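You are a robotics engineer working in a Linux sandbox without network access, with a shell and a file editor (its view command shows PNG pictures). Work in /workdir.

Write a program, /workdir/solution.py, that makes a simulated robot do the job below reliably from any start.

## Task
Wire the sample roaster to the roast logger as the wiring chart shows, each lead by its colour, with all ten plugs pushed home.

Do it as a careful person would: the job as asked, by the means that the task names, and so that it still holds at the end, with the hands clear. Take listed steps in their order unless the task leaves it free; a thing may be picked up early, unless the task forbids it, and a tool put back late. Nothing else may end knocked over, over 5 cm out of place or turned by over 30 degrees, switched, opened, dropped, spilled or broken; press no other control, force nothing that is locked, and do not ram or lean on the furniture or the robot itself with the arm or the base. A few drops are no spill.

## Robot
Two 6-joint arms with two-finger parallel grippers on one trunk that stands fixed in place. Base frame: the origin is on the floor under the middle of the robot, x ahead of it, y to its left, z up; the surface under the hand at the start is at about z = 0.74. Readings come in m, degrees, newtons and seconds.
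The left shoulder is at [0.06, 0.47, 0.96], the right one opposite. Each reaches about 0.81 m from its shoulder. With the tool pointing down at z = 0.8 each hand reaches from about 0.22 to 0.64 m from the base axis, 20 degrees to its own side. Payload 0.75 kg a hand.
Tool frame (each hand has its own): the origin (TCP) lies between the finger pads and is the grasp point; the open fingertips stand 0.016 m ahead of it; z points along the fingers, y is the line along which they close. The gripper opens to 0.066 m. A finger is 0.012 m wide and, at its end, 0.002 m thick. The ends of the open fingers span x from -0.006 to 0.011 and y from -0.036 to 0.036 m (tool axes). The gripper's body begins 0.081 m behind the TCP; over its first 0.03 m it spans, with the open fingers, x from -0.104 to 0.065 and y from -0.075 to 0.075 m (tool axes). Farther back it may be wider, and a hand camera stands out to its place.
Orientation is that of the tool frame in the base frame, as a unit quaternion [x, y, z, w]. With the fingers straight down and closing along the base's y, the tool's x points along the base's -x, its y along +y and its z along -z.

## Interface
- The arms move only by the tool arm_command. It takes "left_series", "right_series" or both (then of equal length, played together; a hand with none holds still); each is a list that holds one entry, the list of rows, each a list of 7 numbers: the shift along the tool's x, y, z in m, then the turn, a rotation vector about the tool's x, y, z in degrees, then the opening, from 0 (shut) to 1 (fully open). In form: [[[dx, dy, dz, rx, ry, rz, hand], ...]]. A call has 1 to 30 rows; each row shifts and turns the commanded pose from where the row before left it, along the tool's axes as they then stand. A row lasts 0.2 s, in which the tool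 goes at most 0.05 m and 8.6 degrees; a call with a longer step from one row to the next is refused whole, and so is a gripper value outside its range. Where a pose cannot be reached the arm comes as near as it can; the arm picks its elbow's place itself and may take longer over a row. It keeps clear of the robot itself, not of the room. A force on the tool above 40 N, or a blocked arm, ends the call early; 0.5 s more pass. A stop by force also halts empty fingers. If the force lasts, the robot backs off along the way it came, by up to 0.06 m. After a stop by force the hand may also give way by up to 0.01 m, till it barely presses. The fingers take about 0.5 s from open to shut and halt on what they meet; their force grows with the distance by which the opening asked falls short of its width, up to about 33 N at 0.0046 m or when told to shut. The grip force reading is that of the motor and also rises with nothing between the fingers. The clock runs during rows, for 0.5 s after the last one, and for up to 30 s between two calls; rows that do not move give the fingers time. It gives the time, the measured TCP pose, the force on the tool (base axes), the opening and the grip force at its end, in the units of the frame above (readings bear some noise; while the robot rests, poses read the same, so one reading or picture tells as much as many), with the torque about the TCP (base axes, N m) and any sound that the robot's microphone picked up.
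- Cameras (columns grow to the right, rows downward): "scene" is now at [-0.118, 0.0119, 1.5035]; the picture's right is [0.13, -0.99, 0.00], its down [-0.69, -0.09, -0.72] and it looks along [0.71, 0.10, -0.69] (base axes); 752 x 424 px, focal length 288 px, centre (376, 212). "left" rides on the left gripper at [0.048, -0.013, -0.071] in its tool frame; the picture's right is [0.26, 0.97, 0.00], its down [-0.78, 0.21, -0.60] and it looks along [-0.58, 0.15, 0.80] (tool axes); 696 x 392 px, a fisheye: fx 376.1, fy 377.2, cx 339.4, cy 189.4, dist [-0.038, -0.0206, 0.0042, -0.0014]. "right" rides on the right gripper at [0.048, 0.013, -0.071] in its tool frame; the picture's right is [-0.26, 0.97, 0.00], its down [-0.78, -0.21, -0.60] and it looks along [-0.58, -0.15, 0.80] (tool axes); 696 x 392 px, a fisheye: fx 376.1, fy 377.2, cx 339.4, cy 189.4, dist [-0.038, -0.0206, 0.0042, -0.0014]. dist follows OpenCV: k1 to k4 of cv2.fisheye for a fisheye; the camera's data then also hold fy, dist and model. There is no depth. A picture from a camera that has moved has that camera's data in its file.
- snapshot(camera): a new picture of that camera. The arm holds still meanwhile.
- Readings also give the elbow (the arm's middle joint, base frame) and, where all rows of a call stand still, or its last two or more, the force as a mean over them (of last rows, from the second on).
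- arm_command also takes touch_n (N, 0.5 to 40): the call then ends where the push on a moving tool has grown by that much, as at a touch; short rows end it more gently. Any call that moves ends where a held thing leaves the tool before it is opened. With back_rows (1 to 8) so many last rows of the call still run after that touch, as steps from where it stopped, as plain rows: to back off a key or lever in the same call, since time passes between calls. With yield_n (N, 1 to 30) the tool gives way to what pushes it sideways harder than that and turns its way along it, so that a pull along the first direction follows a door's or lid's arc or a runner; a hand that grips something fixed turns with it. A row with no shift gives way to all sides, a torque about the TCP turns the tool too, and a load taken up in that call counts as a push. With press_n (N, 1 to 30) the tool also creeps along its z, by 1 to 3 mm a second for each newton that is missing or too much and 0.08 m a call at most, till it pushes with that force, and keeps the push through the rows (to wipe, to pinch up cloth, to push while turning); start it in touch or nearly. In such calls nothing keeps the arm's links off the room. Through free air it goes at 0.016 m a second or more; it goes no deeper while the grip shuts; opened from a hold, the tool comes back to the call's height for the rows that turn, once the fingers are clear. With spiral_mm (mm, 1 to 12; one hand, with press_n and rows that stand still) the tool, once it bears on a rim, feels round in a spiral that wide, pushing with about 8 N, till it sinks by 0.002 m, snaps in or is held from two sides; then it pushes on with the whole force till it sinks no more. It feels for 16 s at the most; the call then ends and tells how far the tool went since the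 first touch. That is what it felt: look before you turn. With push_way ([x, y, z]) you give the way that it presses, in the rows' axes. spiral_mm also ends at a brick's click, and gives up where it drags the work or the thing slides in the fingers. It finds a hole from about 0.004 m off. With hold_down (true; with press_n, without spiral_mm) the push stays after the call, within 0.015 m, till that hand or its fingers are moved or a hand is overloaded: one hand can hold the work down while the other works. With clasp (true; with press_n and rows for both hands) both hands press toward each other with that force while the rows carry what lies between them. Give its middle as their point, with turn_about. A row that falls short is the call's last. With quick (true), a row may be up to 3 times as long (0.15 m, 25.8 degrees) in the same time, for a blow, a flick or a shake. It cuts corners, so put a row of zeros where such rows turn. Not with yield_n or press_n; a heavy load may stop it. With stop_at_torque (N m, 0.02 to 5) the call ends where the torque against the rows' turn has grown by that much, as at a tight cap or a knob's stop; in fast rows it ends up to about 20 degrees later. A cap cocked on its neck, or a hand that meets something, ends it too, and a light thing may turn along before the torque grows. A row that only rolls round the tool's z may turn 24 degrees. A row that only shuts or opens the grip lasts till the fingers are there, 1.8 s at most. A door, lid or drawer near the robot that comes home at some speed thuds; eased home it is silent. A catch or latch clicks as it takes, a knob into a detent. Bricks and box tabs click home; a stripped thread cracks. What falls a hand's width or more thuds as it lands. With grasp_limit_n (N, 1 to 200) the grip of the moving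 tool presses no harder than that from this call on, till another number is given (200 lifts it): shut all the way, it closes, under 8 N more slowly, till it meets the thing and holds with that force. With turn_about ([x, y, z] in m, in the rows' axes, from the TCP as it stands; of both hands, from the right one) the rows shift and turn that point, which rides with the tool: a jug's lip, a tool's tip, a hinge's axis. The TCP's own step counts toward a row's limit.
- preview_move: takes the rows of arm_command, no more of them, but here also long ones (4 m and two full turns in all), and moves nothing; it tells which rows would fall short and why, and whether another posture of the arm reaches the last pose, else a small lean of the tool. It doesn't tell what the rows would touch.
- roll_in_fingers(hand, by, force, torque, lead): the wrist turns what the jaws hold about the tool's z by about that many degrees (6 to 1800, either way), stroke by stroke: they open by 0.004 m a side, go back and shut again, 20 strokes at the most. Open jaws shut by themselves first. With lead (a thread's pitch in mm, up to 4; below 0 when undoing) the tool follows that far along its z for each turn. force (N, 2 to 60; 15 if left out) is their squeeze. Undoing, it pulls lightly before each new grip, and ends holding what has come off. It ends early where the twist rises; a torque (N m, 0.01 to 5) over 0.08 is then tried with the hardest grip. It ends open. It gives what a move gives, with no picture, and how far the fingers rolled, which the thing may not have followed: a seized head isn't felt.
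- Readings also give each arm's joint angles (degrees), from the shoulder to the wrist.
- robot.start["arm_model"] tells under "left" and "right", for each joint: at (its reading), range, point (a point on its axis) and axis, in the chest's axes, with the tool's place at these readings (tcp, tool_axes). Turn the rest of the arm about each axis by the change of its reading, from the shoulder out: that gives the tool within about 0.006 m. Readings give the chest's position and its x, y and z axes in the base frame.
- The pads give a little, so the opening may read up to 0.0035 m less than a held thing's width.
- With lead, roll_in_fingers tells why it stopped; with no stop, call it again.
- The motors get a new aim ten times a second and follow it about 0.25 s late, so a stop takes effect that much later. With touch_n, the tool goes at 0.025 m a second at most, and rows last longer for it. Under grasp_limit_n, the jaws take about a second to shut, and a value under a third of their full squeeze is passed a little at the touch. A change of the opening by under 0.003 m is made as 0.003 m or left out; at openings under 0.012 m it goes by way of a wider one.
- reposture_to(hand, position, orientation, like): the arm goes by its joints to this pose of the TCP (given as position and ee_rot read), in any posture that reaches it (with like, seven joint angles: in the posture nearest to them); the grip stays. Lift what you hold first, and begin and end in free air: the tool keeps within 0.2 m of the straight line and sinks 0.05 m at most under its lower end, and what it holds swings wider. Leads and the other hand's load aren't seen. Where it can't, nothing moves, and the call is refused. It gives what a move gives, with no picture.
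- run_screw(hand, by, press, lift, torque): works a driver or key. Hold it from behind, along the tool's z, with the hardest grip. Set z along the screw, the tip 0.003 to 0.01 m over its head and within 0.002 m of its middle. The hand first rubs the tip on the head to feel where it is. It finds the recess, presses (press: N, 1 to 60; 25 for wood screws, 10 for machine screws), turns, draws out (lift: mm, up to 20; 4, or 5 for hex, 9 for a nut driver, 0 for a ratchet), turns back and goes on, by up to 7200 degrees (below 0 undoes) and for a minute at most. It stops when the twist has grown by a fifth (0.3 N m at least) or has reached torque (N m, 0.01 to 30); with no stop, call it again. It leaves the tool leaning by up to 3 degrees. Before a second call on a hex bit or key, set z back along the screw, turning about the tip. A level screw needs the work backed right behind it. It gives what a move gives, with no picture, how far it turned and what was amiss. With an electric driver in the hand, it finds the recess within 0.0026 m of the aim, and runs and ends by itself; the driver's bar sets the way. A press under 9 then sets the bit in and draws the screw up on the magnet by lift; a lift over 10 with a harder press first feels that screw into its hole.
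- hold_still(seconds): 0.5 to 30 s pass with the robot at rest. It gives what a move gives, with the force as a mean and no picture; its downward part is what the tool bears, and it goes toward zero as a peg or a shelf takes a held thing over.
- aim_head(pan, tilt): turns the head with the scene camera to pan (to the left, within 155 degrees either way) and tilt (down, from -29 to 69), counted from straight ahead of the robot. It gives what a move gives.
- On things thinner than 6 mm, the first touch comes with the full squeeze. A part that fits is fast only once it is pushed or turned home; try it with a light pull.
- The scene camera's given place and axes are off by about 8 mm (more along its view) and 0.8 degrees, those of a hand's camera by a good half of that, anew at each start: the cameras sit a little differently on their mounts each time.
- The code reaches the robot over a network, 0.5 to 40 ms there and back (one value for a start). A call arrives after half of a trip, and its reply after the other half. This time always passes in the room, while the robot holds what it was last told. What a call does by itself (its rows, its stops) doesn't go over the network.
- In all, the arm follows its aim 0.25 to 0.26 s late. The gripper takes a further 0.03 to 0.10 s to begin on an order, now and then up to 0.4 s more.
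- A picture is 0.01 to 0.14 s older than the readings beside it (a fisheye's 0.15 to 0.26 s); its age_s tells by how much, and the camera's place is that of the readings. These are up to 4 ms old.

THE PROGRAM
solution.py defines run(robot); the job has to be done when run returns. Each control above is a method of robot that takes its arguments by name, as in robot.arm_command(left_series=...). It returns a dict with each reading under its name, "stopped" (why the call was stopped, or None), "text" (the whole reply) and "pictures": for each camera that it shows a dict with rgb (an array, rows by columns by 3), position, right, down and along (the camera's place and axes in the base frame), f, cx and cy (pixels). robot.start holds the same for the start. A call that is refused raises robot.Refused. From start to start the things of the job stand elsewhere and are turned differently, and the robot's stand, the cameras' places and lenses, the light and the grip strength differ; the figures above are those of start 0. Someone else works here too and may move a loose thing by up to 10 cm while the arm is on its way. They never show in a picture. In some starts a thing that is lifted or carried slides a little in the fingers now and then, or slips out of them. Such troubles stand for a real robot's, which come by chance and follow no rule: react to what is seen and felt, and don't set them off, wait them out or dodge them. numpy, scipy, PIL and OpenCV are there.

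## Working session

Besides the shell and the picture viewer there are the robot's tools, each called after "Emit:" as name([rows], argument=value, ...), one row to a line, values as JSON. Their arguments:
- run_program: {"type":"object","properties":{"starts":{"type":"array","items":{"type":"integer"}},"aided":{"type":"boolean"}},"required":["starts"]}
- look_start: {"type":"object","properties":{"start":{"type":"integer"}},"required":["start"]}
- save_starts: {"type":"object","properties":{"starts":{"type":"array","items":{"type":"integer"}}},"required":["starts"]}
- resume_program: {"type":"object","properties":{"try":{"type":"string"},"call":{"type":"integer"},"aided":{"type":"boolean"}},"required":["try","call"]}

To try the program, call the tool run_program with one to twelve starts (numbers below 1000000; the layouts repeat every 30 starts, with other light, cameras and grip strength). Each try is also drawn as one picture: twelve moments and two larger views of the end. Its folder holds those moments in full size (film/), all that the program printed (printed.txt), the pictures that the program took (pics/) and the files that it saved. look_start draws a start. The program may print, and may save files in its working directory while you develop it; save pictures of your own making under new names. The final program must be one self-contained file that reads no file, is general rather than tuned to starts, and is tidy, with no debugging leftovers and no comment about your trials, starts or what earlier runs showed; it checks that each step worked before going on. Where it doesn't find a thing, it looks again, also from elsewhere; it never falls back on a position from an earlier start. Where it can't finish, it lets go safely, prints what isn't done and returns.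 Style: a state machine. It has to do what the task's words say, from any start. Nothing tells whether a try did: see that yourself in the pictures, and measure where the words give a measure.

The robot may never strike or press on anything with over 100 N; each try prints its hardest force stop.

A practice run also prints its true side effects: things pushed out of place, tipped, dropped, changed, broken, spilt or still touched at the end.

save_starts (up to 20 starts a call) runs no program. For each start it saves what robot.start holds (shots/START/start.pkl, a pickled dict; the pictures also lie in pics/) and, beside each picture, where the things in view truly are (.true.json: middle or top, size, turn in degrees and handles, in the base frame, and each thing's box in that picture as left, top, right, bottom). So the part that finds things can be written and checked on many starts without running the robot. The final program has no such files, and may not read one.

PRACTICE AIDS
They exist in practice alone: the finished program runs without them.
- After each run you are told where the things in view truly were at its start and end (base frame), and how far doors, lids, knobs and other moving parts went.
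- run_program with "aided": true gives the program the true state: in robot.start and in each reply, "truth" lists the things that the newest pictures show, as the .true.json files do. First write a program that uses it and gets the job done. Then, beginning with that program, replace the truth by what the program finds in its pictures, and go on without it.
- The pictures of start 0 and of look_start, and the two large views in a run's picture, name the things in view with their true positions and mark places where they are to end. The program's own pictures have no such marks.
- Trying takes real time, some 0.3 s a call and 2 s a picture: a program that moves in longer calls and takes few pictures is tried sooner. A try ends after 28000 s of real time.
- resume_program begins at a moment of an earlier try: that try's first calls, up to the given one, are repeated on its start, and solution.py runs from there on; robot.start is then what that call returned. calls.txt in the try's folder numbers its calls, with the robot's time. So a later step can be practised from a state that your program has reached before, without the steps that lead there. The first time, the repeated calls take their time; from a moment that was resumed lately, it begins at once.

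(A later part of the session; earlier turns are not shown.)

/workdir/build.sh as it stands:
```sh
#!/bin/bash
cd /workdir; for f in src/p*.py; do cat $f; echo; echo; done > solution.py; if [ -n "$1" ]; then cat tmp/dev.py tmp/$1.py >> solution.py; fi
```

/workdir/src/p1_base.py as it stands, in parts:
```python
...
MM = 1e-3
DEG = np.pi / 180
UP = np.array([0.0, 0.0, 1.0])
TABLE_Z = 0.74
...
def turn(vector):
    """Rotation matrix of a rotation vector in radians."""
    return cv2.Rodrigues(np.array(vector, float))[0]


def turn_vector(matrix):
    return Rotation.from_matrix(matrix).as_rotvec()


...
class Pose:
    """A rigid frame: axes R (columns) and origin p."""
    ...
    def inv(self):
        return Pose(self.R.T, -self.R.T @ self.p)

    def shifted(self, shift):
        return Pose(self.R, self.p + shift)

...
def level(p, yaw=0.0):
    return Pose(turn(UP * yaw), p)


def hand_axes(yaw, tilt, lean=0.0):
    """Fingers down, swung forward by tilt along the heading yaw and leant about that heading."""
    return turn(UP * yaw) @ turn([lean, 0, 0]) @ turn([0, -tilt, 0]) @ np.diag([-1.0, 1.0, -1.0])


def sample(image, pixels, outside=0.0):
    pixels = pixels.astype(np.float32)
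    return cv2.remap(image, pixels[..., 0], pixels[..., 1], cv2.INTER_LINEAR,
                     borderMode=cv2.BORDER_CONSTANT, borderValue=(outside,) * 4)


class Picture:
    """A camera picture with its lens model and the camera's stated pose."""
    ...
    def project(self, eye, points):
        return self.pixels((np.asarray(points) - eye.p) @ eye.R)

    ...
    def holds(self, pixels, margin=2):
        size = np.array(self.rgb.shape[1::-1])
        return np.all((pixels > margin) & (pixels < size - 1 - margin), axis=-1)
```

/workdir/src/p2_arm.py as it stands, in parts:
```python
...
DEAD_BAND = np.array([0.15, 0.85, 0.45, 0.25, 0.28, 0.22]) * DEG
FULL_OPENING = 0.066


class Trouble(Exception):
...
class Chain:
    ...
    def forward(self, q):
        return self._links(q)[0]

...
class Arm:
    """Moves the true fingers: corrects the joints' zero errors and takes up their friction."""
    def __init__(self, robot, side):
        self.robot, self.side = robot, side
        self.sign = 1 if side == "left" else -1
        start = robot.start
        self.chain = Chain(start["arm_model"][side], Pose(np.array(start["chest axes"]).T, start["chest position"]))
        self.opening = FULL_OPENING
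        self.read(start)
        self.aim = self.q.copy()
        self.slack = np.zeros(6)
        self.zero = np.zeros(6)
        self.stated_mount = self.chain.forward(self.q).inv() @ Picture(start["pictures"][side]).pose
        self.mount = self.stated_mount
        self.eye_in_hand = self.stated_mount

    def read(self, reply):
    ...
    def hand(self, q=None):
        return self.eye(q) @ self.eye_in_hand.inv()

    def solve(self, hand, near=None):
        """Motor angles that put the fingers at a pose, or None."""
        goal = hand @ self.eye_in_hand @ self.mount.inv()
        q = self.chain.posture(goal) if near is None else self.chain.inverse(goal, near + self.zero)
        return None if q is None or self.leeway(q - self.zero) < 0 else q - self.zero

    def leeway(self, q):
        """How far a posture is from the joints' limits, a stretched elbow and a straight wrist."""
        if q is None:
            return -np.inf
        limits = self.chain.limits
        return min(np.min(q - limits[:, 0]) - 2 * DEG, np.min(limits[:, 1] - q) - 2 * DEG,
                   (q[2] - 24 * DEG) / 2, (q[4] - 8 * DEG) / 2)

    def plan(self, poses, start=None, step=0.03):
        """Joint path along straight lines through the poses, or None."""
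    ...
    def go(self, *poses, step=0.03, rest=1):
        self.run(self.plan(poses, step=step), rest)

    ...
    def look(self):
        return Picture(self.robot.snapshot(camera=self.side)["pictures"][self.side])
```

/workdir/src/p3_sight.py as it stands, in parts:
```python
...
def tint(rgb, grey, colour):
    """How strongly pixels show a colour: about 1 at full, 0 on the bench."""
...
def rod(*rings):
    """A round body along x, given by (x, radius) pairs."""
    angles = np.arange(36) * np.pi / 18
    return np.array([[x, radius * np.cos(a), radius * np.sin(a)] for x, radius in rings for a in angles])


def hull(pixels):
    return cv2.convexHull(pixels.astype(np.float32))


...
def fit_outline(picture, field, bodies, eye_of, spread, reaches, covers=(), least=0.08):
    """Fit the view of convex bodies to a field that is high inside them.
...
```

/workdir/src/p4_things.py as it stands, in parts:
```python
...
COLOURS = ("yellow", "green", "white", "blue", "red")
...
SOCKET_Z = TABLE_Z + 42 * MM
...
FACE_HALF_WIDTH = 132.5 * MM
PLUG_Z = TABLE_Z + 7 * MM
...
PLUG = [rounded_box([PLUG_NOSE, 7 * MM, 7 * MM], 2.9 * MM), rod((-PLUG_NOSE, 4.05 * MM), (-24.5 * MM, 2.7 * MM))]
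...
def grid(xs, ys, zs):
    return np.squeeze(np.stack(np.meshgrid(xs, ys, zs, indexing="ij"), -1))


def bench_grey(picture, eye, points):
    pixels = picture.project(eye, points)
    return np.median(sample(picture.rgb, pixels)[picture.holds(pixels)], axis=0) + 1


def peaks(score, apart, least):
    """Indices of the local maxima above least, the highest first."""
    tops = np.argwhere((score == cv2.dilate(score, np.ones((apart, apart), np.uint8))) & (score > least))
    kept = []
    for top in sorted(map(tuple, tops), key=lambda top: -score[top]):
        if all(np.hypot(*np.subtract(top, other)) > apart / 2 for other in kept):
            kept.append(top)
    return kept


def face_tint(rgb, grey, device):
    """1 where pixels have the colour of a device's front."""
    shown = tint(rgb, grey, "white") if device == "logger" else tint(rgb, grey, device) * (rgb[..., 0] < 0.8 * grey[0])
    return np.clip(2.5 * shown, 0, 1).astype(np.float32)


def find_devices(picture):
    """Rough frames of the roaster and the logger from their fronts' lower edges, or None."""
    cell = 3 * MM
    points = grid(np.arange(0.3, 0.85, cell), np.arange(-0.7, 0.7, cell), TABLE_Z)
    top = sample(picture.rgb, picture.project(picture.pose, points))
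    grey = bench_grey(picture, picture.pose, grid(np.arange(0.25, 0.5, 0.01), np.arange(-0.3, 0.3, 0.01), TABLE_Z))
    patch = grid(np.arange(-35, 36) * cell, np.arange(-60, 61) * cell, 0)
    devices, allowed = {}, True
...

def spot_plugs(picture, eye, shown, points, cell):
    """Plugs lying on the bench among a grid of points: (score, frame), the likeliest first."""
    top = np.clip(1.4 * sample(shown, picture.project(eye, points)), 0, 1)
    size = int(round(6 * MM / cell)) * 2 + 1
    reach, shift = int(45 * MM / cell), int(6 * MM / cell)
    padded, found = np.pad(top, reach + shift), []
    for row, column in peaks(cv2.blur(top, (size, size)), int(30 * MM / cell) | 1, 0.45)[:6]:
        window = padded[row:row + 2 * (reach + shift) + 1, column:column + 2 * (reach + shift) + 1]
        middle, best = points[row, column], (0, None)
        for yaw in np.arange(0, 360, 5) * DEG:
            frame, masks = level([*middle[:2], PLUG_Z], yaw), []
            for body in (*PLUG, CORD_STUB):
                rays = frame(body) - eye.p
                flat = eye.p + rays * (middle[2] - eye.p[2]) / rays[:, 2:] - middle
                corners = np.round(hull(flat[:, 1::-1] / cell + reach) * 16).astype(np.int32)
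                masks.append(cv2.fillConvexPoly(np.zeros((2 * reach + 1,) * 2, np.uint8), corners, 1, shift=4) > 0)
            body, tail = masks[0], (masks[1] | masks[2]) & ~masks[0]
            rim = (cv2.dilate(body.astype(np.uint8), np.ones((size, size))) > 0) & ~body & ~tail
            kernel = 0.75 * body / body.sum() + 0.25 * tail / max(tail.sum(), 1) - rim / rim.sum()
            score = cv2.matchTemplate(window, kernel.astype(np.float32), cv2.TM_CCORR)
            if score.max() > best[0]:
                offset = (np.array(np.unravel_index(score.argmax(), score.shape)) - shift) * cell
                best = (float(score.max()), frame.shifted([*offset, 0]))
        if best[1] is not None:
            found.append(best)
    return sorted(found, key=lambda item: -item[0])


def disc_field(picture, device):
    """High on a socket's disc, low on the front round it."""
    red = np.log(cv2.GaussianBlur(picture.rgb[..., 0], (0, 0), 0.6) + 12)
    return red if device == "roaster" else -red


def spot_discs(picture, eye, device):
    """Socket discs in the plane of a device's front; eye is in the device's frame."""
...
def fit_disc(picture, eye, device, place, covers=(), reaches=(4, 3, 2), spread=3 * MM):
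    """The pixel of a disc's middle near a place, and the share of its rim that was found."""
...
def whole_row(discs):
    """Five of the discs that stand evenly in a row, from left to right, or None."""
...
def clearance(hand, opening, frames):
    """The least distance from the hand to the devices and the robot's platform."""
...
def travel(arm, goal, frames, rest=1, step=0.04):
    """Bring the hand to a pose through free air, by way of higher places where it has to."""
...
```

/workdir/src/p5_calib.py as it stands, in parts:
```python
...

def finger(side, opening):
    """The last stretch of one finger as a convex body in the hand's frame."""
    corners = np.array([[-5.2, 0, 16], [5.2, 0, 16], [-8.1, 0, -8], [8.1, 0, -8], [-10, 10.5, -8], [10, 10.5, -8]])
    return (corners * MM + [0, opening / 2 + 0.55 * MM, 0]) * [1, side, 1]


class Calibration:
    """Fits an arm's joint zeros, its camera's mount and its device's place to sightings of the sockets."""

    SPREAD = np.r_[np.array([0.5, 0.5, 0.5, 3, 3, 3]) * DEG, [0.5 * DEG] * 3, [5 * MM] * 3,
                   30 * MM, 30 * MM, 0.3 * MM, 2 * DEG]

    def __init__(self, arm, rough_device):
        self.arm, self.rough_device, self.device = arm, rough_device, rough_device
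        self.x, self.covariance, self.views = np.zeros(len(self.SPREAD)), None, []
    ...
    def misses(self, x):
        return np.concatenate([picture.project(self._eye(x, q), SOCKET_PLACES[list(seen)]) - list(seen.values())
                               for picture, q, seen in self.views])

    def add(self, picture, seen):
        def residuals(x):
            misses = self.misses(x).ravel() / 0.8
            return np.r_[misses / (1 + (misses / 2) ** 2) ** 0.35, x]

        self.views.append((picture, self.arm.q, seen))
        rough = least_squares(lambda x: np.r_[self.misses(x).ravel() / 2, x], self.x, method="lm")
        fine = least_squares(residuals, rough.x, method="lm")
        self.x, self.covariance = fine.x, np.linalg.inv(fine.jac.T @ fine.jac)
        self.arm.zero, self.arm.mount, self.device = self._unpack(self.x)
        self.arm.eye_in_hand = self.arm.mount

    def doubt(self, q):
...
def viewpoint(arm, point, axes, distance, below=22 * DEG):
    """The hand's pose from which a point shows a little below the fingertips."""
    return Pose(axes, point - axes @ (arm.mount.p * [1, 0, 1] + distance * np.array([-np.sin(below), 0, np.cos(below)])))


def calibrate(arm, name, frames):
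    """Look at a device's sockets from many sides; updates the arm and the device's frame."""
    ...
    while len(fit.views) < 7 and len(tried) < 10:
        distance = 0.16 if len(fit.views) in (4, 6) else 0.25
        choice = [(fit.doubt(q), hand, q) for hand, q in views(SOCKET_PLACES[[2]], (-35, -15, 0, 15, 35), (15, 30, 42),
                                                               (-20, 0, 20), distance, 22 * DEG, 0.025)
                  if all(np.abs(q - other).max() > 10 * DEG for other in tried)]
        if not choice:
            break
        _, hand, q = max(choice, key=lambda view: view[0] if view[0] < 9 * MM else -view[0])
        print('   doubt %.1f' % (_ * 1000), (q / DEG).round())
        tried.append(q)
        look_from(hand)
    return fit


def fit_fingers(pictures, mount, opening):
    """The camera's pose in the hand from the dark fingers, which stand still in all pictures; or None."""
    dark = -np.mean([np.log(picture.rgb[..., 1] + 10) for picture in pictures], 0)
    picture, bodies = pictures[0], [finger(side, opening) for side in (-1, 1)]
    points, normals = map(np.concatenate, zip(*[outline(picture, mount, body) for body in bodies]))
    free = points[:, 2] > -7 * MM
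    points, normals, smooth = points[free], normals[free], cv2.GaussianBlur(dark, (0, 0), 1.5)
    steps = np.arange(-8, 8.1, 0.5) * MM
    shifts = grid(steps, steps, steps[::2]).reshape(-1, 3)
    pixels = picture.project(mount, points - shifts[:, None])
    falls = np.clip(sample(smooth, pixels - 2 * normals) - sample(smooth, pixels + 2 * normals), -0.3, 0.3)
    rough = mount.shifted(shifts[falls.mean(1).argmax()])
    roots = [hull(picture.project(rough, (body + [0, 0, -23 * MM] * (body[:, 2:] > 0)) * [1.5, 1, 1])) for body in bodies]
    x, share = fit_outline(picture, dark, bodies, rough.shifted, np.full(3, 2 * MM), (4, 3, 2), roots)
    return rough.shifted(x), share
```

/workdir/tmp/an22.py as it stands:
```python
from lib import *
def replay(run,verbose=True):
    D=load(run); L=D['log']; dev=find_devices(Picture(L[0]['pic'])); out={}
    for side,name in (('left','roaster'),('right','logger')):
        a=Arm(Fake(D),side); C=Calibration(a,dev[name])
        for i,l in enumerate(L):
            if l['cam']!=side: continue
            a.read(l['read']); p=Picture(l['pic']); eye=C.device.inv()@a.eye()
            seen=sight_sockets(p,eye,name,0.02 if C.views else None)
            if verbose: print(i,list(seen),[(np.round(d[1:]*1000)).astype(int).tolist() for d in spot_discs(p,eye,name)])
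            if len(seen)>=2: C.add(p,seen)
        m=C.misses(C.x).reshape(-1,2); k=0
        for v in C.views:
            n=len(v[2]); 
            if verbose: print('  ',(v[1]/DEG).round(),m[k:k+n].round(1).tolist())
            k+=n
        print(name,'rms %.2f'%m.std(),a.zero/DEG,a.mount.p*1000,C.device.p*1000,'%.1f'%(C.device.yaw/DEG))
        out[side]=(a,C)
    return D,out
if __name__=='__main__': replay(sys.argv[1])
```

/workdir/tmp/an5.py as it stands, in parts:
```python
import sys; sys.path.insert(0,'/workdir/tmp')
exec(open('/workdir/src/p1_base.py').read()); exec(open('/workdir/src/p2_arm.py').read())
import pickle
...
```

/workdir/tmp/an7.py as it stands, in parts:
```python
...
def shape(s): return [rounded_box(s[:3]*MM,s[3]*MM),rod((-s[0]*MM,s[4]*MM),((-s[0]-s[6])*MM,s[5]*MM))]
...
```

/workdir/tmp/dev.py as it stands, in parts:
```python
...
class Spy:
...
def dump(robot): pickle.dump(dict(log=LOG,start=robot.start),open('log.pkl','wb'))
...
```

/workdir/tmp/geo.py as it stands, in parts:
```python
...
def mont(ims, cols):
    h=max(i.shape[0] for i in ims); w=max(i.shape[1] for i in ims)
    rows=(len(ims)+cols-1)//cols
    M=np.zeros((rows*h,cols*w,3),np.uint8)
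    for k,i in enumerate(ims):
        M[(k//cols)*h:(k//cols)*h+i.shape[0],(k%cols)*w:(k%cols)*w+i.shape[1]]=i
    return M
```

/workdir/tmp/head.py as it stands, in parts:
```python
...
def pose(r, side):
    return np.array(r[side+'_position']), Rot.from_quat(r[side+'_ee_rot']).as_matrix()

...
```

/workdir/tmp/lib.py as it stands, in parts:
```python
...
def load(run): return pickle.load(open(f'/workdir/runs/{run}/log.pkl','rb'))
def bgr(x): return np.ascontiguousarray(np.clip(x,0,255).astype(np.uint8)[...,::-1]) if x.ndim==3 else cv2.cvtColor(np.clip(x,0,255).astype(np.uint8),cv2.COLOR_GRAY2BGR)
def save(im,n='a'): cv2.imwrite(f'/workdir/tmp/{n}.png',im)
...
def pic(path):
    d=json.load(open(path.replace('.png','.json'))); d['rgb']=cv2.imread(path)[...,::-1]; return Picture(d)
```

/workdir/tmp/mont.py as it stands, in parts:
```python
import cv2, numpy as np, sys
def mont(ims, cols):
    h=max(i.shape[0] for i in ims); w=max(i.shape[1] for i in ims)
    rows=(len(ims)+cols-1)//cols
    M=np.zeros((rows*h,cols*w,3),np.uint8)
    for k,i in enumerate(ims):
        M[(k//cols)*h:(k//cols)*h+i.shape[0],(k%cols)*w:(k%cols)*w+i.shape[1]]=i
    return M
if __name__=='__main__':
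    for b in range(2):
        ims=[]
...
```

View /workdir/tmp/a.png

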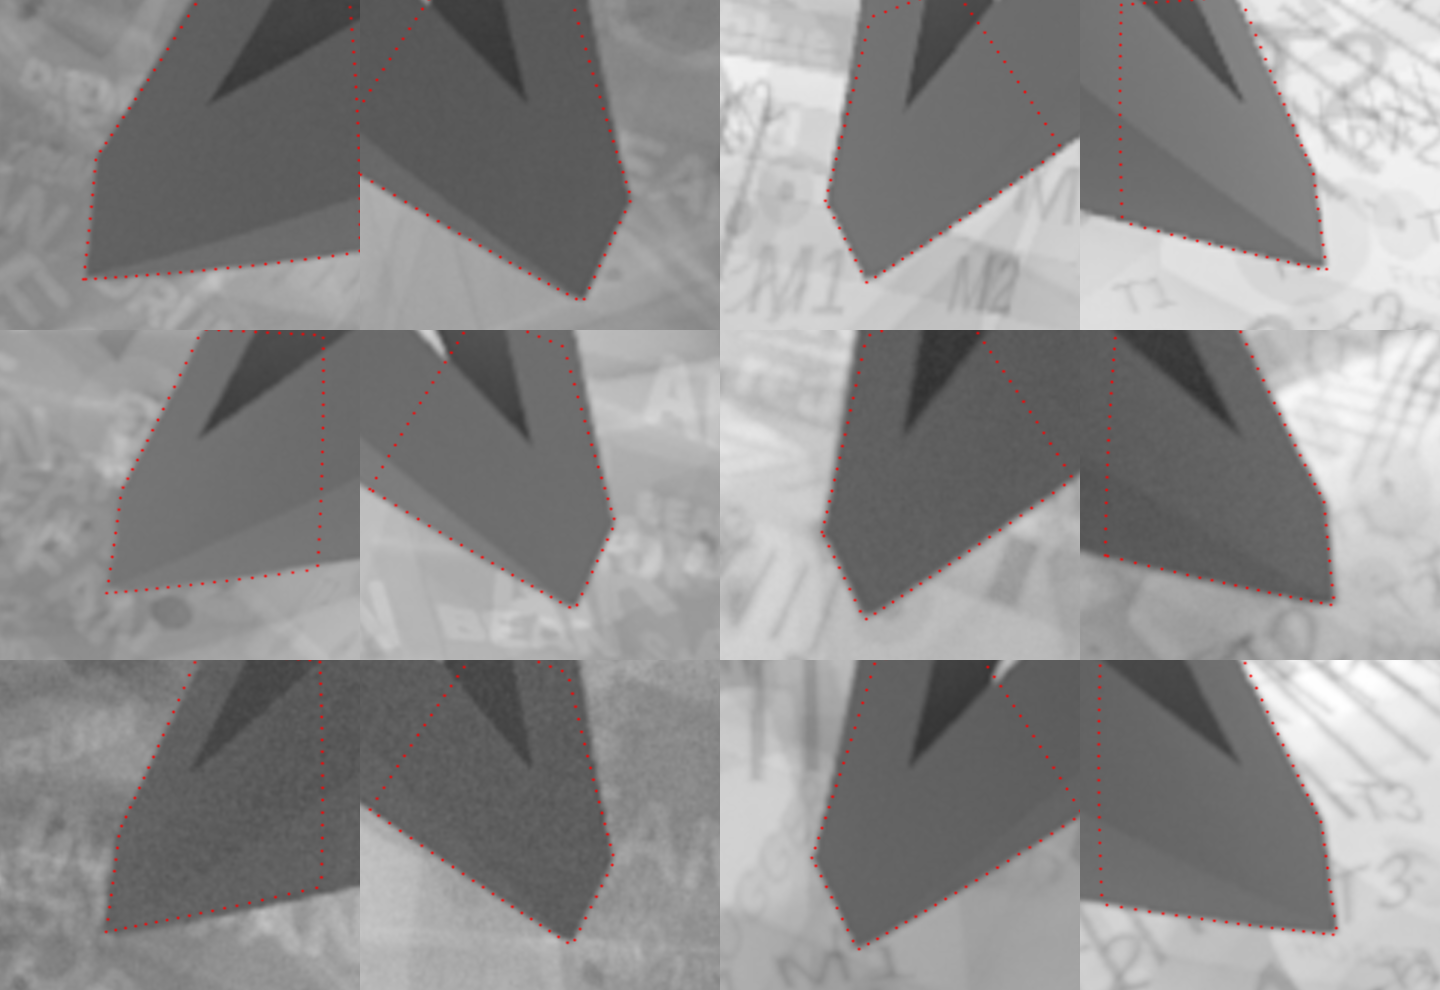

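```bash
cd /workdir && python3 - <<'E'
s=open('src/p5_calib.py').read()
s=s[:s.index('\n\ndef fit_fingers')]
a=s.index('def finger('); b=s.index('class Calibration')
s=s[:a]+s[b:]
s=s.replace("        self.arm.eye_in_hand = self.arm.mount\n","")
s=s.replace("        print('   doubt %.1f' % (_ * 1000), (q / DEG).round())\n","")
s=s.replace("arm.mount.p * [1, 0, 1]","arm.eye_in_hand.p * [1, 0, 1]")
s+='''

def correct_scene_eye(picture, rough_frames, frames):
    """The scene camera's pose that puts the devices where the hands have found them."""
    feet = np.array([[0, y, TABLE_Z - SOCKET_Z] for y in (-0.05, 0.05)])
    pixels = picture.project(picture.pose, np.concatenate([rough_frames[name](feet) for name in frames]))
    points = np.concatenate([frame(feet) for frame in frames.values()])

    def eye_of(x):
        return Pose(turn(x[:3] * 1.5 * DEG) @ picture.pose.R, picture.pose.p + x[3:] * 8 * MM)

    return eye_of(least_squares(lambda x: np.r_[(picture.project(eye_of(x), points) - pixels).ravel() / 2, x],
                                np.zeros(6)).x)
'''
open('src/p5_calib.py','w').write(s)

s=open('src/p2_arm.py').read()
s=s.replace("FULL_OPENING = 0.066\n","FULL_OPENING = 0.066\nPADS = Pose(p=[2.9 * MM, 0, 1.6 * MM])  # the hand's frame, on the fingers' middle line, in the tool's\n")
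s=s.replace("        self.eye_in_hand = self.stated_mount\n","")
s=s.replace('''        return self.eye(q) @ self.eye_in_hand.inv()
''','''        return self.chain.forward((self.q if q is None else q) + self.zero) @ PADS

    @property
    def eye_in_hand(self):
        return PADS.inv() @ self.mount
''')
s=s.replace("goal = hand @ self.eye_in_hand @ self.mount.inv()","goal = hand @ PADS.inv()")
open('src/p2_arm.py','w').write(s)

s=open('src/p4_things.py').read()
a=s.index('def bench_grey'); b=s.index('def peaks')
s=s[:a]+'''def bench_grey(picture, eye, points):
    pixels = picture.project(eye, points).reshape(1, -1, 2)
    return np.median(sample(picture.rgb, pixels)[picture.holds(pixels)], axis=0) + 1


def finger_covers(arm, picture):
    """The outlines of the fingers in their own camera's picture."""
    corners = np.array([[x * a, y, z] for x, y, z in ((5.7, 0, 16.4), (12.5, 0, -40), (16.5, 25, -40)) for a in (-1, 1)])
    corners = corners * MM + [0, arm.width / 2 + 0.3 * MM, 0]
    edges = np.concatenate([np.linspace(a, b, 8) for a, b in itertools.combinations(corners, 2)])
    return [hull(picture.project(arm.eye_in_hand, edges * [1, side, 1])) for side in (-1, 1)]


def open_bench(picture, eye, points, frames, covers=()):
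    """Which points on the bench a camera sees past the devices and the covers."""
    mask = np.ones(picture.rgb.shape[:2], np.uint8)
    for cover in covers:
        cv2.fillConvexPoly(mask, np.round(cover).astype(np.int32), 0)
    free = sample(mask, picture.project(eye, points)) > 0
    for height in np.arange(0, 0.09, 0.02):
        above = points + (eye.p - points) * height / (eye.p[2] - points[..., 2:])
        for frame in frames.values():
            local = frame.inv()(above)
            free &= (local[..., 0] < 0) | (np.abs(local[..., 1]) > FACE_HALF_WIDTH + 4 * MM)
    return free


'''+s[b:]
s=s.replace('''def spot_plugs(picture, eye, shown, points, cell):
    """Plugs lying on the bench among a grid of points: (score, frame), the likeliest first."""
    top = np.clip(1.4 * sample(shown, picture.project(eye, points)), 0, 1)
''','''def spot_plugs(picture, eye, shown, points, free):
    """Plugs lying on the free part of a grid of points: (score, frame), the likeliest first."""
    cell = points[1, 0, 0] - points[0, 0, 0]
    top = np.clip(1.4 * sample(shown, picture.project(eye, points)), 0, 1) * free
''')
a=s.index('def disc_field')
s=s[:a]+'''def fit_plug(picture, eye, shown, guess, spread, covers, reaches):
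    """A plug's frame near a guess, and the share of its outline that was found."""
    def moved(x):
        return guess @ Pose(turn(x[3:]), x[:3])

    cord = hull(picture.project(eye, guess(rod((-23 * MM, 3.5 * MM), (-40 * MM, 5 * MM)))))
    x, share = fit_outline(picture, shown, PLUG, lambda x: moved(x).inv() @ eye,
                           np.array(spread) * [MM, MM, MM, DEG, DEG, DEG], reaches, [*covers, cord])
    return moved(x), share


'''+s[a:]
open('src/p4_things.py','w').write(s)
E
cat > src/p6_plugs.py <<'E'
# ---------------------------------------------------------------- finding and taking plugs

PICK_OPENING = 25 * MM


def survey_bench(picture, eye, frames, colours):
    """The loose plugs that the scene camera shows: {colour: [(score, frame), ...]}."""
    middle = np.mean([frame.p for frame in frames.values()], 0)
    points = grid(np.arange(0.19, middle[0] + 0.08, 2 * MM), middle[1] + np.arange(-0.56, 0.56, 2 * MM), PLUG_Z + 3 * MM)
    free = open_bench(picture, eye, points, frames)
    inner = (np.abs(points[..., 1] - middle[1]) < 0.3) & (points[..., 0] > 0.25)
    grey = bench_grey(picture, eye, points[free & inner][::9])
    plain = np.abs(np.log((sample(picture.rgb, picture.project(eye, points)) + 1) / grey)).max(-1) < 0.3
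    free &= cv2.blur(plain.astype(np.float32), (35, 35)) > 0.2
    return {colour: [item for item in spot_plugs(picture, eye, tint(picture.rgb, grey, colour), points, free)
                     if item[0] > 0.3] for colour in colours}


def sight_plug(arm, picture, colour, guess, frames, radius):
    """The frame of a plug on the bench within a radius of a guess, from a hand camera; or None."""
    eye, covers, steps = arm.eye(), finger_covers(arm, picture), np.arange(-0.1, 0.1, 1.5 * MM)
    points = grid(guess.p[0] + steps, guess.p[1] + steps, PLUG_Z + 3 * MM)
    free = open_bench(picture, eye, points, frames, covers)
    if free.sum() < 500:
        return None
    shown = tint(picture.rgb, bench_grey(picture, eye, points[free][::5]), colour)
    spots = [guess] if radius < 10 * MM else [frame for _, frame in spot_plugs(picture, eye, shown, points, free)[:3]]
    best = (0.6, None)
    for spot in spots:
        plug, share = fit_plug(picture, eye, shown, spot, (6, 6, 1.2, 5, 4, 12), covers, (10, 6, 3, 2, 2))
        if share > best[0] and np.linalg.norm(plug.p - guess.p) < radius:
            best = (share, plug)
    print('   sight', colour, round(best[0], 2), best[1] and (best[1].p * 1000, turn_vector(level([0, 0, 0], best[1].yaw).R.T @ best[1].R) / DEG, round(best[1].yaw / DEG, 1)))
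    return best[1]


def grip_pose(plug, tilt, lean):
    """The hand on a lying plug with its fingertips just clear of the bench."""
    axes = hand_axes(plug.yaw, tilt, lean)
    tips = np.array([[x, y, 16 * MM] for x in (-5.2 * MM, 5.2 * MM) for y in (-10 * MM, 10 * MM)]) @ axes.T
    across = turn(UP * plug.yaw) @ turn([lean, 0, 0])
    hand = Pose(axes, plug.p + across @ [3 * MM, 0, -3 * MM] - axes[:, 2] * 16 * MM)
    return hand.shifted(across[:, 2] * max(0, TABLE_Z + 0.7 * MM - hand.p[2] - tips[:, 2].min()) / across[2, 2])


def backed(hand, distance):
    return hand.shifted(-hand.R[:, 2] * distance)


def choose_grip(arm, plug, frames):
    """(cost, tilt, lean) of the best way for an arm to take a lying plug, or None."""
    options = sorted((abs(tilt - 32) + 0.8 * abs(lean), tilt * DEG, lean * DEG)
                     for tilt in (38, 32, 26, 20, 10, 0, -12) for lean in range(-30, 31, 6))
    for cost, tilt, lean in options:
        hand = grip_pose(plug, tilt, lean)
        if all(clearance(pose, PICK_OPENING, frames) > 6 * MM for pose in (hand, backed(hand, 0.04))):
            q = arm.solve(hand)
            if arm.leeway(q) > 3 * DEG and arm.plan([backed(hand, 0.04)], q):
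                return cost, tilt, lean
    return None


def sight_held(arm, picture, colour, guess, grey, spread=(3, 0.7, 3, 2, 8, 1.5)):
    """The held plug's frame in the hand's, and the share of its outline that was found."""
    return fit_plug(picture, arm.eye_in_hand, tint(picture.rgb, grey, colour), guess, spread,
                    finger_covers(arm, picture), (14, 8, 4, 2, 2))
E
cat >> tmp/dev.py <<'E'
def prepare(robot,sides=('left','right')):
    A={'roaster':Arm(robot,'left'),'logger':Arm(robot,'right')}
    for a in A.values(): a.park=Pose(hand_axes(0,0),[0.27,a.sign*0.47,1.03]); a.go(a.park)
    robot.aim_head(pan=3,tilt=50); sp=Picture(robot.snapshot(camera='scene')['pictures']['scene']); rough=find_devices(sp); dev=dict(rough)
    for name,a in A.items():
        C=calibrate(a,name,dev)
        print(name,[len(v[2]) for v in C.views],'rms %.2f'%C.misses(C.x).std(),C.device.p*1000,'%.1f'%(C.device.yaw/DEG),robot.n)
        travel(a,a.park,dev)
    return A,dev,correct_scene_eye(sp,rough,dev)
def desc(p): return '%s %s'%(p.p*1000,Rotation.from_matrix(p.R).as_euler('xyz',degrees=True))
E
cat > tmp/e9.py <<'E'
def run(robot):
    robot=Spy(robot)
    A,dev,eye=prepare(robot)
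    print('prepared',robot.n)
    pickle.dump(({k:(a.zero,a.mount.R,a.mount.p) for k,a in A.items()},{k:(v.R,v.p) for k,v in dev.items()},(eye.R,eye.p)),open('cal.pkl','wb'))
    S=survey_bench(Picture(robot.snapshot(camera='scene')['pictures']['scene']),eye,dev,COLOURS); T=list(robot.truth)
    for c in COLOURS:
        print(c,[round(s,2) for s,_ in S[c]])
        two=sorted([f for _,f in S[c][:2]],key=lambda f:-f.p[1])
        for (name,a),g in zip(A.items(),two):
            t=min([t for t in T if t['name']==c+' plug'],key=lambda t:np.linalg.norm(t['centre']-g.p))
            ch=choose_grip(a,g,dev); print(' ',name,g.p*1000,round(g.yaw/DEG),'truth',t['centre'],t['yaw'],ch and np.r_[ch[0],ch[1]/DEG,ch[2]/DEG])
            if ch is None or c in('green','blue'): continue
            try:
                a.opening=PICK_OPENING
                travel(a,viewpoint(a,g.p,hand_axes(g.yaw,*ch[1:]),0.2,19*DEG),dev,rest=2)
                p=sight_plug(a,a.look(),c,g,dev,0.1)
                if p:
                    ch=choose_grip(a,p,dev)
                    travel(a,backed(grip_pose(p,*ch[1:]),0.03),dev,rest=2)
                    p=sight_plug(a,a.look(),c,p,dev,0.008)
                    a.go(backed(a.hand(),0.02))
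            except Trouble as e: print(e)
            travel(a,a.park,dev)
    dump(robot)
E
./build.sh e9; cat > tmp/an25.py <<'E'
from lib import *
from an22 import replay
D,out=replay('017_start5',False); dev={'roaster':out['left'][1].device,'logger':out['right'][1].device}
sp=Picture(D['log'][0]['pic']); eye=correct_scene_eye(sp,find_devices(sp),dev)
import time; t=time.time(); S=survey_bench(sp,eye,dev,COLOURS); print(time.time()-t)
for c in S:
    for s,g in S[c]: 
        t=time.time(); print(c,round(s,2),g.p*1000,round(g.yaw/DEG),choose_grip(out['left' if g.p[1]>0 else 'right'][0],g,dev),round(time.time()-t,2))
E
cd tmp; python3 an25.py
```

```text
roaster rms 0.48 [-0.05  0.48 -0.34 -0.86 -0.42  1.42] [ 44.37 -14.28 -76.91] [539.69 198.48 782.06] 0.5
logger rms 0.28 [ 0.01 -0.    0.31  0.93 -1.3   3.67] [ 50.26  10.85 -69.57] [ 536.92 -111.16  782.01] 0.5
1.453831672668457
yellow 0.63 [ 356.   -336.34  747.  ] -85 (0.0, 0.5585053606381855, 0.0) 0.01
yellow 0.61 [322.   265.66 747.  ] 90 (0.0, 0.5585053606381855, 0.0) 0.0
yellow 0.35 [ 340.   -232.34  747.  ] 100 (0.0, 0.5585053606381855, 0.0) 0.01
yellow 0.35 [346.   -88.34 747.  ] 90 (0.0, 0.5585053606381855, 0.0) 0.01
yellow 0.35 [ 342.   -138.34  747.  ] -100 (0.0, 0.5585053606381855, 0.0) 0.0
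yellow 0.34 [ 346.   -112.34  747.  ] 80 (0.0, 0.5585053606381855, 0.0) 0.0
green 0.6 [ 458.   -366.34  747.  ] -85 (0.0, 0.5585053606381855, 0.0) 0.0
green 0.59 [428.   239.66 747.  ] 95 (0.0, 0.5585053606381855, 0.0) 0.0
white 0.81 [ 398.   -336.34  747.  ] -85 (0.0, 0.5585053606381855, 0.0) 0.0
white 0.76 [380.   265.66 747.  ] 90 (0.0, 0.5585053606381855, 0.0) 0.0
white 0.45 [ 398.   -444.34  747.  ] 5 (4.800000000000001, 0.5585053606381855, -0.10471975511965978) 0.01
white 0.44 [376.     3.66 747.  ] 105 (26.8, 0.17453292519943295, -0.10471975511965978) 0.1
white 0.44 [614.   531.66 747.  ] 5 (4.800000000000001, 0.5585053606381855, -0.10471975511965978) 0.01
white 0.42 [376.    45.66 747.  ] 90 (12.0, 0.3490658503988659, 0.0) 0.03
blue 0.69 [ 326.   -184.34  747.  ] -85 (0.0, 0.5585053606381855, 0.0) 0.0
blue 0.61 [264.   417.66 747.  ] 95 (0.0, 0.5585053606381855, 0.0) 0.0
blue 0.44 [ 322.   -142.34  747.  ] 100 (0.0, 0.5585053606381855, 0.0) 0.0
blue 0.34 [ 320.   -100.34  747.  ] 90 (0.0, 0.5585053606381855, 0.0) 0.0
blue 0.33 [306.   -10.34 747.  ] -80 (12.0, 0.3490658503988659, 0.0) 0.03
blue 0.32 [296.    41.66 747.  ] -80 (4.800000000000001, 0.5585053606381855, -0.10471975511965978) 0.01
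red 0.58 [496.   423.66 747.  ] 80 (0.0, 0.5585053606381855, 0.0) 0.0
red 0.58 [ 488.   -184.34  747.  ] -85 (14.4, 0.5585053606381855, 0.3141592653589793) 0.01
red 0.32 [484.   215.66 747.  ] 90 (14.4, 0.5585053606381855, -0.3141592653589793) 0.01
red 0.32 [476.   -66.34 747.  ] -95 (31.6, 0.17453292519943295, 0.20943951023931956) 0.05
red 0.32 [482.   159.66 747.  ] -95 (14.4, 0.5585053606381855, 0.3141592653589793) 0.01
red 0.31 [494.   329.66 747.  ] 90 (14.4, 0.5585053606381855, -0.3141592653589793) 0.01
```

Emit:
run_program(starts=[0,27,8], aided=true)

```text
start 0: the program crashed; ended at 59 s after 34 calls; force stops 0; side effects: none; picture: runs/018_start0/film.png
truly, at the start (base frame, m): yellow lead middle [0.346, 0.24, 0.743]; yellow plug middle [0.366, 0.542, 0.747], turned -4.0 degrees; yellow plug middle [0.326, -0.063, 0.747], turned -4.0 degrees; green lead middle [0.491, 0.148, 0.743]; green plug middle [0.513, 0.45, 0.747], turned -4.0 degrees; green plug middle [0.471, -0.154, 0.747], turned 1.0 degrees; white lead middle [0.294, 0.078, 0.743]; white plug middle [0.288, 0.377, 0.747], turned -3.0 degrees; white plug middle [0.301, -0.221, 0.747], turned -1.0 degrees; blue lead middle [0.289, 0.075, 0.744]; blue plug middle [0.33, 0.371, 0.747], turned -8.0 degrees; blue plug middle [0.246, -0.221, 0.747], turned -7.0 degrees; red lead middle [0.451, 0.22, 0.743]; red plug middle [0.413, 0.519, 0.747], turned 7.0 degrees; red plug middle [0.492, -0.078, 0.747], turned 11.0 degrees
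truly, at the end (base frame, m): yellow lead middle [0.346, 0.24, 0.743]; yellow plug middle [0.366, 0.542, 0.747], turned -4.0 degrees; yellow plug middle [0.326, -0.063, 0.747], turned -4.0 degrees; green lead middle [0.491, 0.148, 0.743]; green plug middle [0.513, 0.45, 0.747], turned -4.0 degrees; green plug middle [0.471, -0.154, 0.747], turned 1.0 degrees; white lead middle [0.294, 0.078, 0.743]; white plug middle [0.288, 0.377, 0.747], turned -3.0 degrees; white plug middle [0.301, -0.221, 0.747], turned -1.0 degrees; blue lead middle [0.289, 0.075, 0.744]; blue plug middle [0.33, 0.371, 0.747], turned -8.0 degrees; blue plug middle [0.246, -0.221, 0.747], turned -7.0 degrees; red lead middle [0.451, 0.22, 0.743]; red plug middle [0.413, 0.519, 0.747], turned 7.0 degrees; red plug middle [0.492, -0.078, 0.747], turned 11.0 degrees
roaster [5, 5, 4, 5, 3, 5, 4] rms 0.30 [532.87 305.11 782.08] 1.0 25
Traceback (most recent call last):
  File "solution.py", line 908, in run
    A,dev,eye=prepare(robot)
              ~~~~~~~^^^^^^^
  File "solution.py", line 901, in prepare
    C=calibrate(a,name,dev)
  File "solution.py", line 770, in calibrate
    raise Trouble(f"the sockets of the {name} were not found")
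<run_path>.Trouble: the sockets of the logger were not found

start 27: the program ran to its end; ended at 156 s after 69 calls; force stops 0; side effects: none; picture: runs/018_start27/film.png
truly, at the start (base frame, m): yellow lead middle [0.357, -0.041, 0.743]; yellow plug middle [0.302, 0.257, 0.747], turned 11.0 degrees; yellow plug middle [0.412, -0.339, 0.747], turned 10.0 degrees; green lead middle [0.448, 0.097, 0.744]; green plug middle [0.454, 0.4, 0.747], turned 1.0 degrees; green plug middle [0.424, -0.205, 0.747], turned -7.0 degrees; white lead middle [0.285, -0.021, 0.743]; white plug middle [0.235, 0.278, 0.747], turned 10.0 degrees; white plug middle [0.336, -0.32, 0.747], turned 10.0 degrees; blue lead middle [0.307, 0.038, 0.744]; blue plug middle [0.334, 0.337, 0.747], turned -5.0 degrees; blue plug middle [0.279, -0.261, 0.747], turned -3.0 degrees; red lead middle [0.451, -0.068, 0.743]; red plug middle [0.458, 0.232, 0.75], turned -8.0 degrees; red plug middle [0.459, -0.368, 0.747], turned -1.0 degrees
truly, at the end (base frame, m): yellow lead middle [0.357, -0.041, 0.743]; yellow plug middle [0.302, 0.257, 0.747], turned 11.0 degrees; yellow plug middle [0.412, -0.339, 0.747], turned 10.0 degrees; green lead middle [0.448, 0.097, 0.744]; green plug middle [0.454, 0.4, 0.747], turned 1.0 degrees; green plug middle [0.424, -0.205, 0.747], turned -7.0 degrees; white lead middle [0.285, -0.021, 0.743]; white plug middle [0.235, 0.278, 0.747], turned 10.0 degrees; white plug middle [0.336, -0.32, 0.747], turned 10.0 degrees; blue lead middle [0.307, 0.038, 0.744]; blue plug middle [0.334, 0.337, 0.747], turned -5.0 degrees; blue plug middle [0.279, -0.261, 0.747], turned -3.0 degrees; red lead middle [0.451, -0.068, 0.743]; red plug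 middle [0.458, 0.232, 0.75], turned -8.0 degrees; red plug middle [0.459, -0.368, 0.747], turned -1.0 degrees; new ring burr middle [0.376, -0.55, 0.751], turned -90.0 degrees
roaster [5, 4, 4, 5, 3, 5, 3] rms 0.39 [533.02 197.35 782.07] 0.4 19
logger [5, 4, 4, 4, 4, 4, 3] rms 0.55 [ 550.13 -134.37  782.06] -1.4 34
prepared 35
yellow [0.54, 0.49, 0.42, 0.38, 0.33, 0.32]
  roaster [306.   245.49 747.  ] 100 truth [0.302, 0.257, 0.747] 11.0 [ 0. 32.  0.]
   sight yellow 0.6 None
  logger [ 420.   -344.51  747.  ] -80 truth [0.412, -0.339, 0.747] 10.0 [ 0. 32.  0.]
   sight yellow 1.0 (array([ 417.96, -350.26,  746.63]), array([-1.9 ,  2.17,  0.04]), np.float64(-81.7))
   sight yellow 0.96 (array([ 417.25, -351.32,  745.77]), array([-2.67,  3.34,  0.08]), np.float64(-82.1))
green [0.61, 0.58, 0.31]
  roaster [458.   391.49 747.  ] 90 truth [0.454, 0.4, 0.747] 1.0 [  9.6  32.  -12. ]
  logger [ 434.   -212.51  747.  ] -95 truth [0.424, -0.205, 0.747] -7.0 [ 0. 32.  0.]
white [0.8, 0.67, 0.4, 0.39]
  roaster [242.   269.49 747.  ] 95 truth [0.235, 0.278, 0.747] 10.0 [ 9.6 32.  12. ]
   sight white 0.94 (array([232.97, 277.34, 746.85]), array([-0.5 ,  1.41,  0.01]), np.float64(101.6))
   sight white 0.94 (array([233.43, 277.29, 746.73]), array([ 0.54,  0.84, -0.  ]), np.float64(101.1))
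  logger [ 344.   -330.51  747.  ] -80 truth [0.336, -0.32, 0.747] 10.0 [ 0. 32.  0.]
   sight white 1.0 (array([ 342.84, -329.65,  746.79]), array([-0.61,  1.69,  0.01]), np.float64(-82.1))
   sight white 1.0 (array([ 342.92, -330.19,  746.67]), array([-0.16,  1.95,  0.  ]), np.float64(-81.8))
blue [0.71, 0.7, 0.43, 0.39, 0.38, 0.38]
  roaster [340.   333.49 747.  ] 85 truth [0.334, 0.337, 0.747] -5.0 [ 0. 32.  0.]
  logger [ 286.   -272.51  747.  ] -90 truth [0.279, -0.261, 0.747] -3.0 [ 0. 32.  0.]
red [0.68, 0.63, 0.38, 0.37, 0.35, 0.33]
  roaster [466.   227.49 747.  ] 80 truth [0.458, 0.232, 0.75] -8.0 [ 4.8 32.  -6. ]
   sight red 0.94 (array([455.  , 235.56, 746.97]), array([ 0.34,  0.48, -0.  ]), np.float64(80.3))
   sight red 0.83 (array([454.85, 235.44, 746.9 ]), array([ 4.09,  0.52, -0.02]), np.float64(81.9))
  logger [ 470.   -382.51  747.  ] -90 truth [0.459, -0.368, 0.747] -1.0 [ 0. 32.  0.]
   sight red 1.0 (array([ 465.15, -382.44,  746.17]), array([ 0.04,  2.96, -0.  ]), np.float64(-92.9))
   sight red 1.0 (array([ 464.3 , -383.67,  745.28]), array([-1.27,  3.56,  0.04]), np.float64(-93.0))

start 8: the program crashed; ended at 29 s after 28 calls; force stops 0; side effects: none; picture: runs/018_start8/film.png
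truly, at the start (base frame, m): yellow lead middle [0.311, 0.002, 0.743]; yellow plug middle [0.303, 0.298, 0.747], turned -7.0 degrees; yellow plug middle [0.323, -0.294, 0.747], turned -7.0 degrees; green lead middle [0.474, 0.116, 0.743]; green plug middle [0.48, 0.417, 0.747], turned -5.0 degrees; green plug middle [0.475, -0.183, 0.747], turned -9.0 degrees; white lead middle [0.449, -0.059, 0.744]; white plug middle [0.507, 0.238, 0.747], turned -15.0 degrees; white plug middle [0.42, -0.36, 0.747], turned -3.0 degrees; blue lead middle [0.346, 0.162, 0.744]; blue plug middle [0.396, 0.457, 0.747], turned -10.0 degrees; blue plug middle [0.272, -0.128, 0.747], turned -11.0 degrees; red lead middle [0.439, -0.029, 0.743]; red plug middle [0.423, 0.27, 0.747], turned 3.0 degrees; red plug middle [0.459, -0.327, 0.747], turned 2.0 degrees
truly, at the end (base frame, m): yellow lead middle [0.311, 0.002, 0.743]; yellow plug middle [0.303, 0.298, 0.747], turned -7.0 degrees; yellow plug middle [0.323, -0.294, 0.747], turned -7.0 degrees; green lead middle [0.474, 0.116, 0.743]; green plug middle [0.48, 0.417, 0.747], turned -5.0 degrees; green plug middle [0.475, -0.183, 0.747], turned -9.0 degrees; white lead middle [0.449, -0.059, 0.744]; white plug middle [0.507, 0.238, 0.747], turned -15.0 degrees; white plug middle [0.42, -0.36, 0.747], turned -3.0 degrees; blue lead middle [0.346, 0.162, 0.744]; blue plug middle [0.396, 0.457, 0.747], turned -10.0 degrees; blue plug middle [0.272, -0.128, 0.747], turned -11.0 degrees; red lead middle [0.439, -0.029, 0.743]; red plug middle [0.423, 0.27, 0.747], turned 3.0 degrees; red plug middle [0.459, -0.327, 0.747], turned 2.0 degrees; new ring burr middle [0.376, -0.55, 0.751], turned -90.0 degrees
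Traceback (most recent call last):
  File "solution.py", line 908, in run
    A,dev,eye=prepare(robot)
              ~~~~~~~^^^^^^^
  File "solution.py", line 901, in prepare
    C=calibrate(a,name,dev)
  File "solution.py", line 770, in calibrate
    raise Trouble(f"the sockets of the {name} were not found")
<run_path>.Trouble: the sockets of the roaster were not found
```

```bash
cd /workdir && python3 - <<'E'
import json,glob
for f in sorted(glob.glob('shots/*/pics/000_scene.true.json'))[:3]:
    T=json.load(open(f)); print(f, [t for t in (T if isinstance(T,list) else T.get('things',T)) if 'plug' not in t['name'] and 'lead' not in t['name']][:3])
E
cat > tmp/an23.py <<'E'
from lib import *
ims=[]
for run,name,side in (('018_start0','logger','right'),('018_start8','roaster','left')):
    R=f'/workdir/runs/{run}/pics/'
    dev=find_devices(pic(sorted(glob.glob(R+'*_scene.png'))[1])); print({k:(v.p,v.yaw/DEG) for k,v in dev.items()})
    F=sorted(glob.glob(R+f'*_{side}.png'))[1:]; print(len(F))
    for f in F[:3]:
        p=pic(f); eye=dev[name].inv()@p.pose; ims.append(np.ascontiguousarray(bgr(p.rgb)[::-1,::-1]))
        d=spot_discs(p,eye,name); print(np.array(d).reshape(-1,3)[:,1:].T*1000); row=whole_row(d)
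        print([round(fit_disc(p,eye,name,x)[1],2) for x in row or []])
save(cv2.resize(mont(ims,3),None,fx=.7,fy=.7))
E
cd tmp; python3 an23.py
```

```text
shots/0/pics/000_scene.true.json []
shots/1/pics/000_scene.true.json []
shots/10/pics/000_scene.true.json []
{'roaster': (array([0.56, 0.31, 0.78]), np.float64(1.0)), 'logger': (array([0.57, 0.01, 0.78]), np.float64(-12.0))}
4
[[  18.  -36.  -86.   77. -132.  -64.  -80.  -36.]
 [ -35.  -28.  -22.  -42.  -16.   63.    3.   -2.]]
[]
[[ -35.   84. -135.  -87.   23.  139.  -81.]
 [ -34.  -52.  -19.  -26.  -43.  -78.   -1.]]
[]
[[ 17. -37. -87.  76. -64. -81.]
 [-29. -24. -19. -36.  57.   6.]]
[]
{'roaster': (array([0.56, 0.22, 0.78]), np.float64(-8.0)), 'logger': (array([ 0.56, -0.12,  0.78]), np.float64(-6.0))}
12
[[  89.  -80. -128.  -28.   29.  111.  -88.   71.]
 [ -48.  -14.   -5.  -25.  -36.  -25.   99.  -17.]]
[]
[[  95.  -74.  -21.   34. -200.  117.]
 [ -40.  -11.  -19.  -29.  -20.  -17.]]
[]
[[  79. -128.  -32.  -82.   21.  100.  -61.]
 [ -39.    5.  -16.   -5.  -27.  -17.  -18.]]
[]
```

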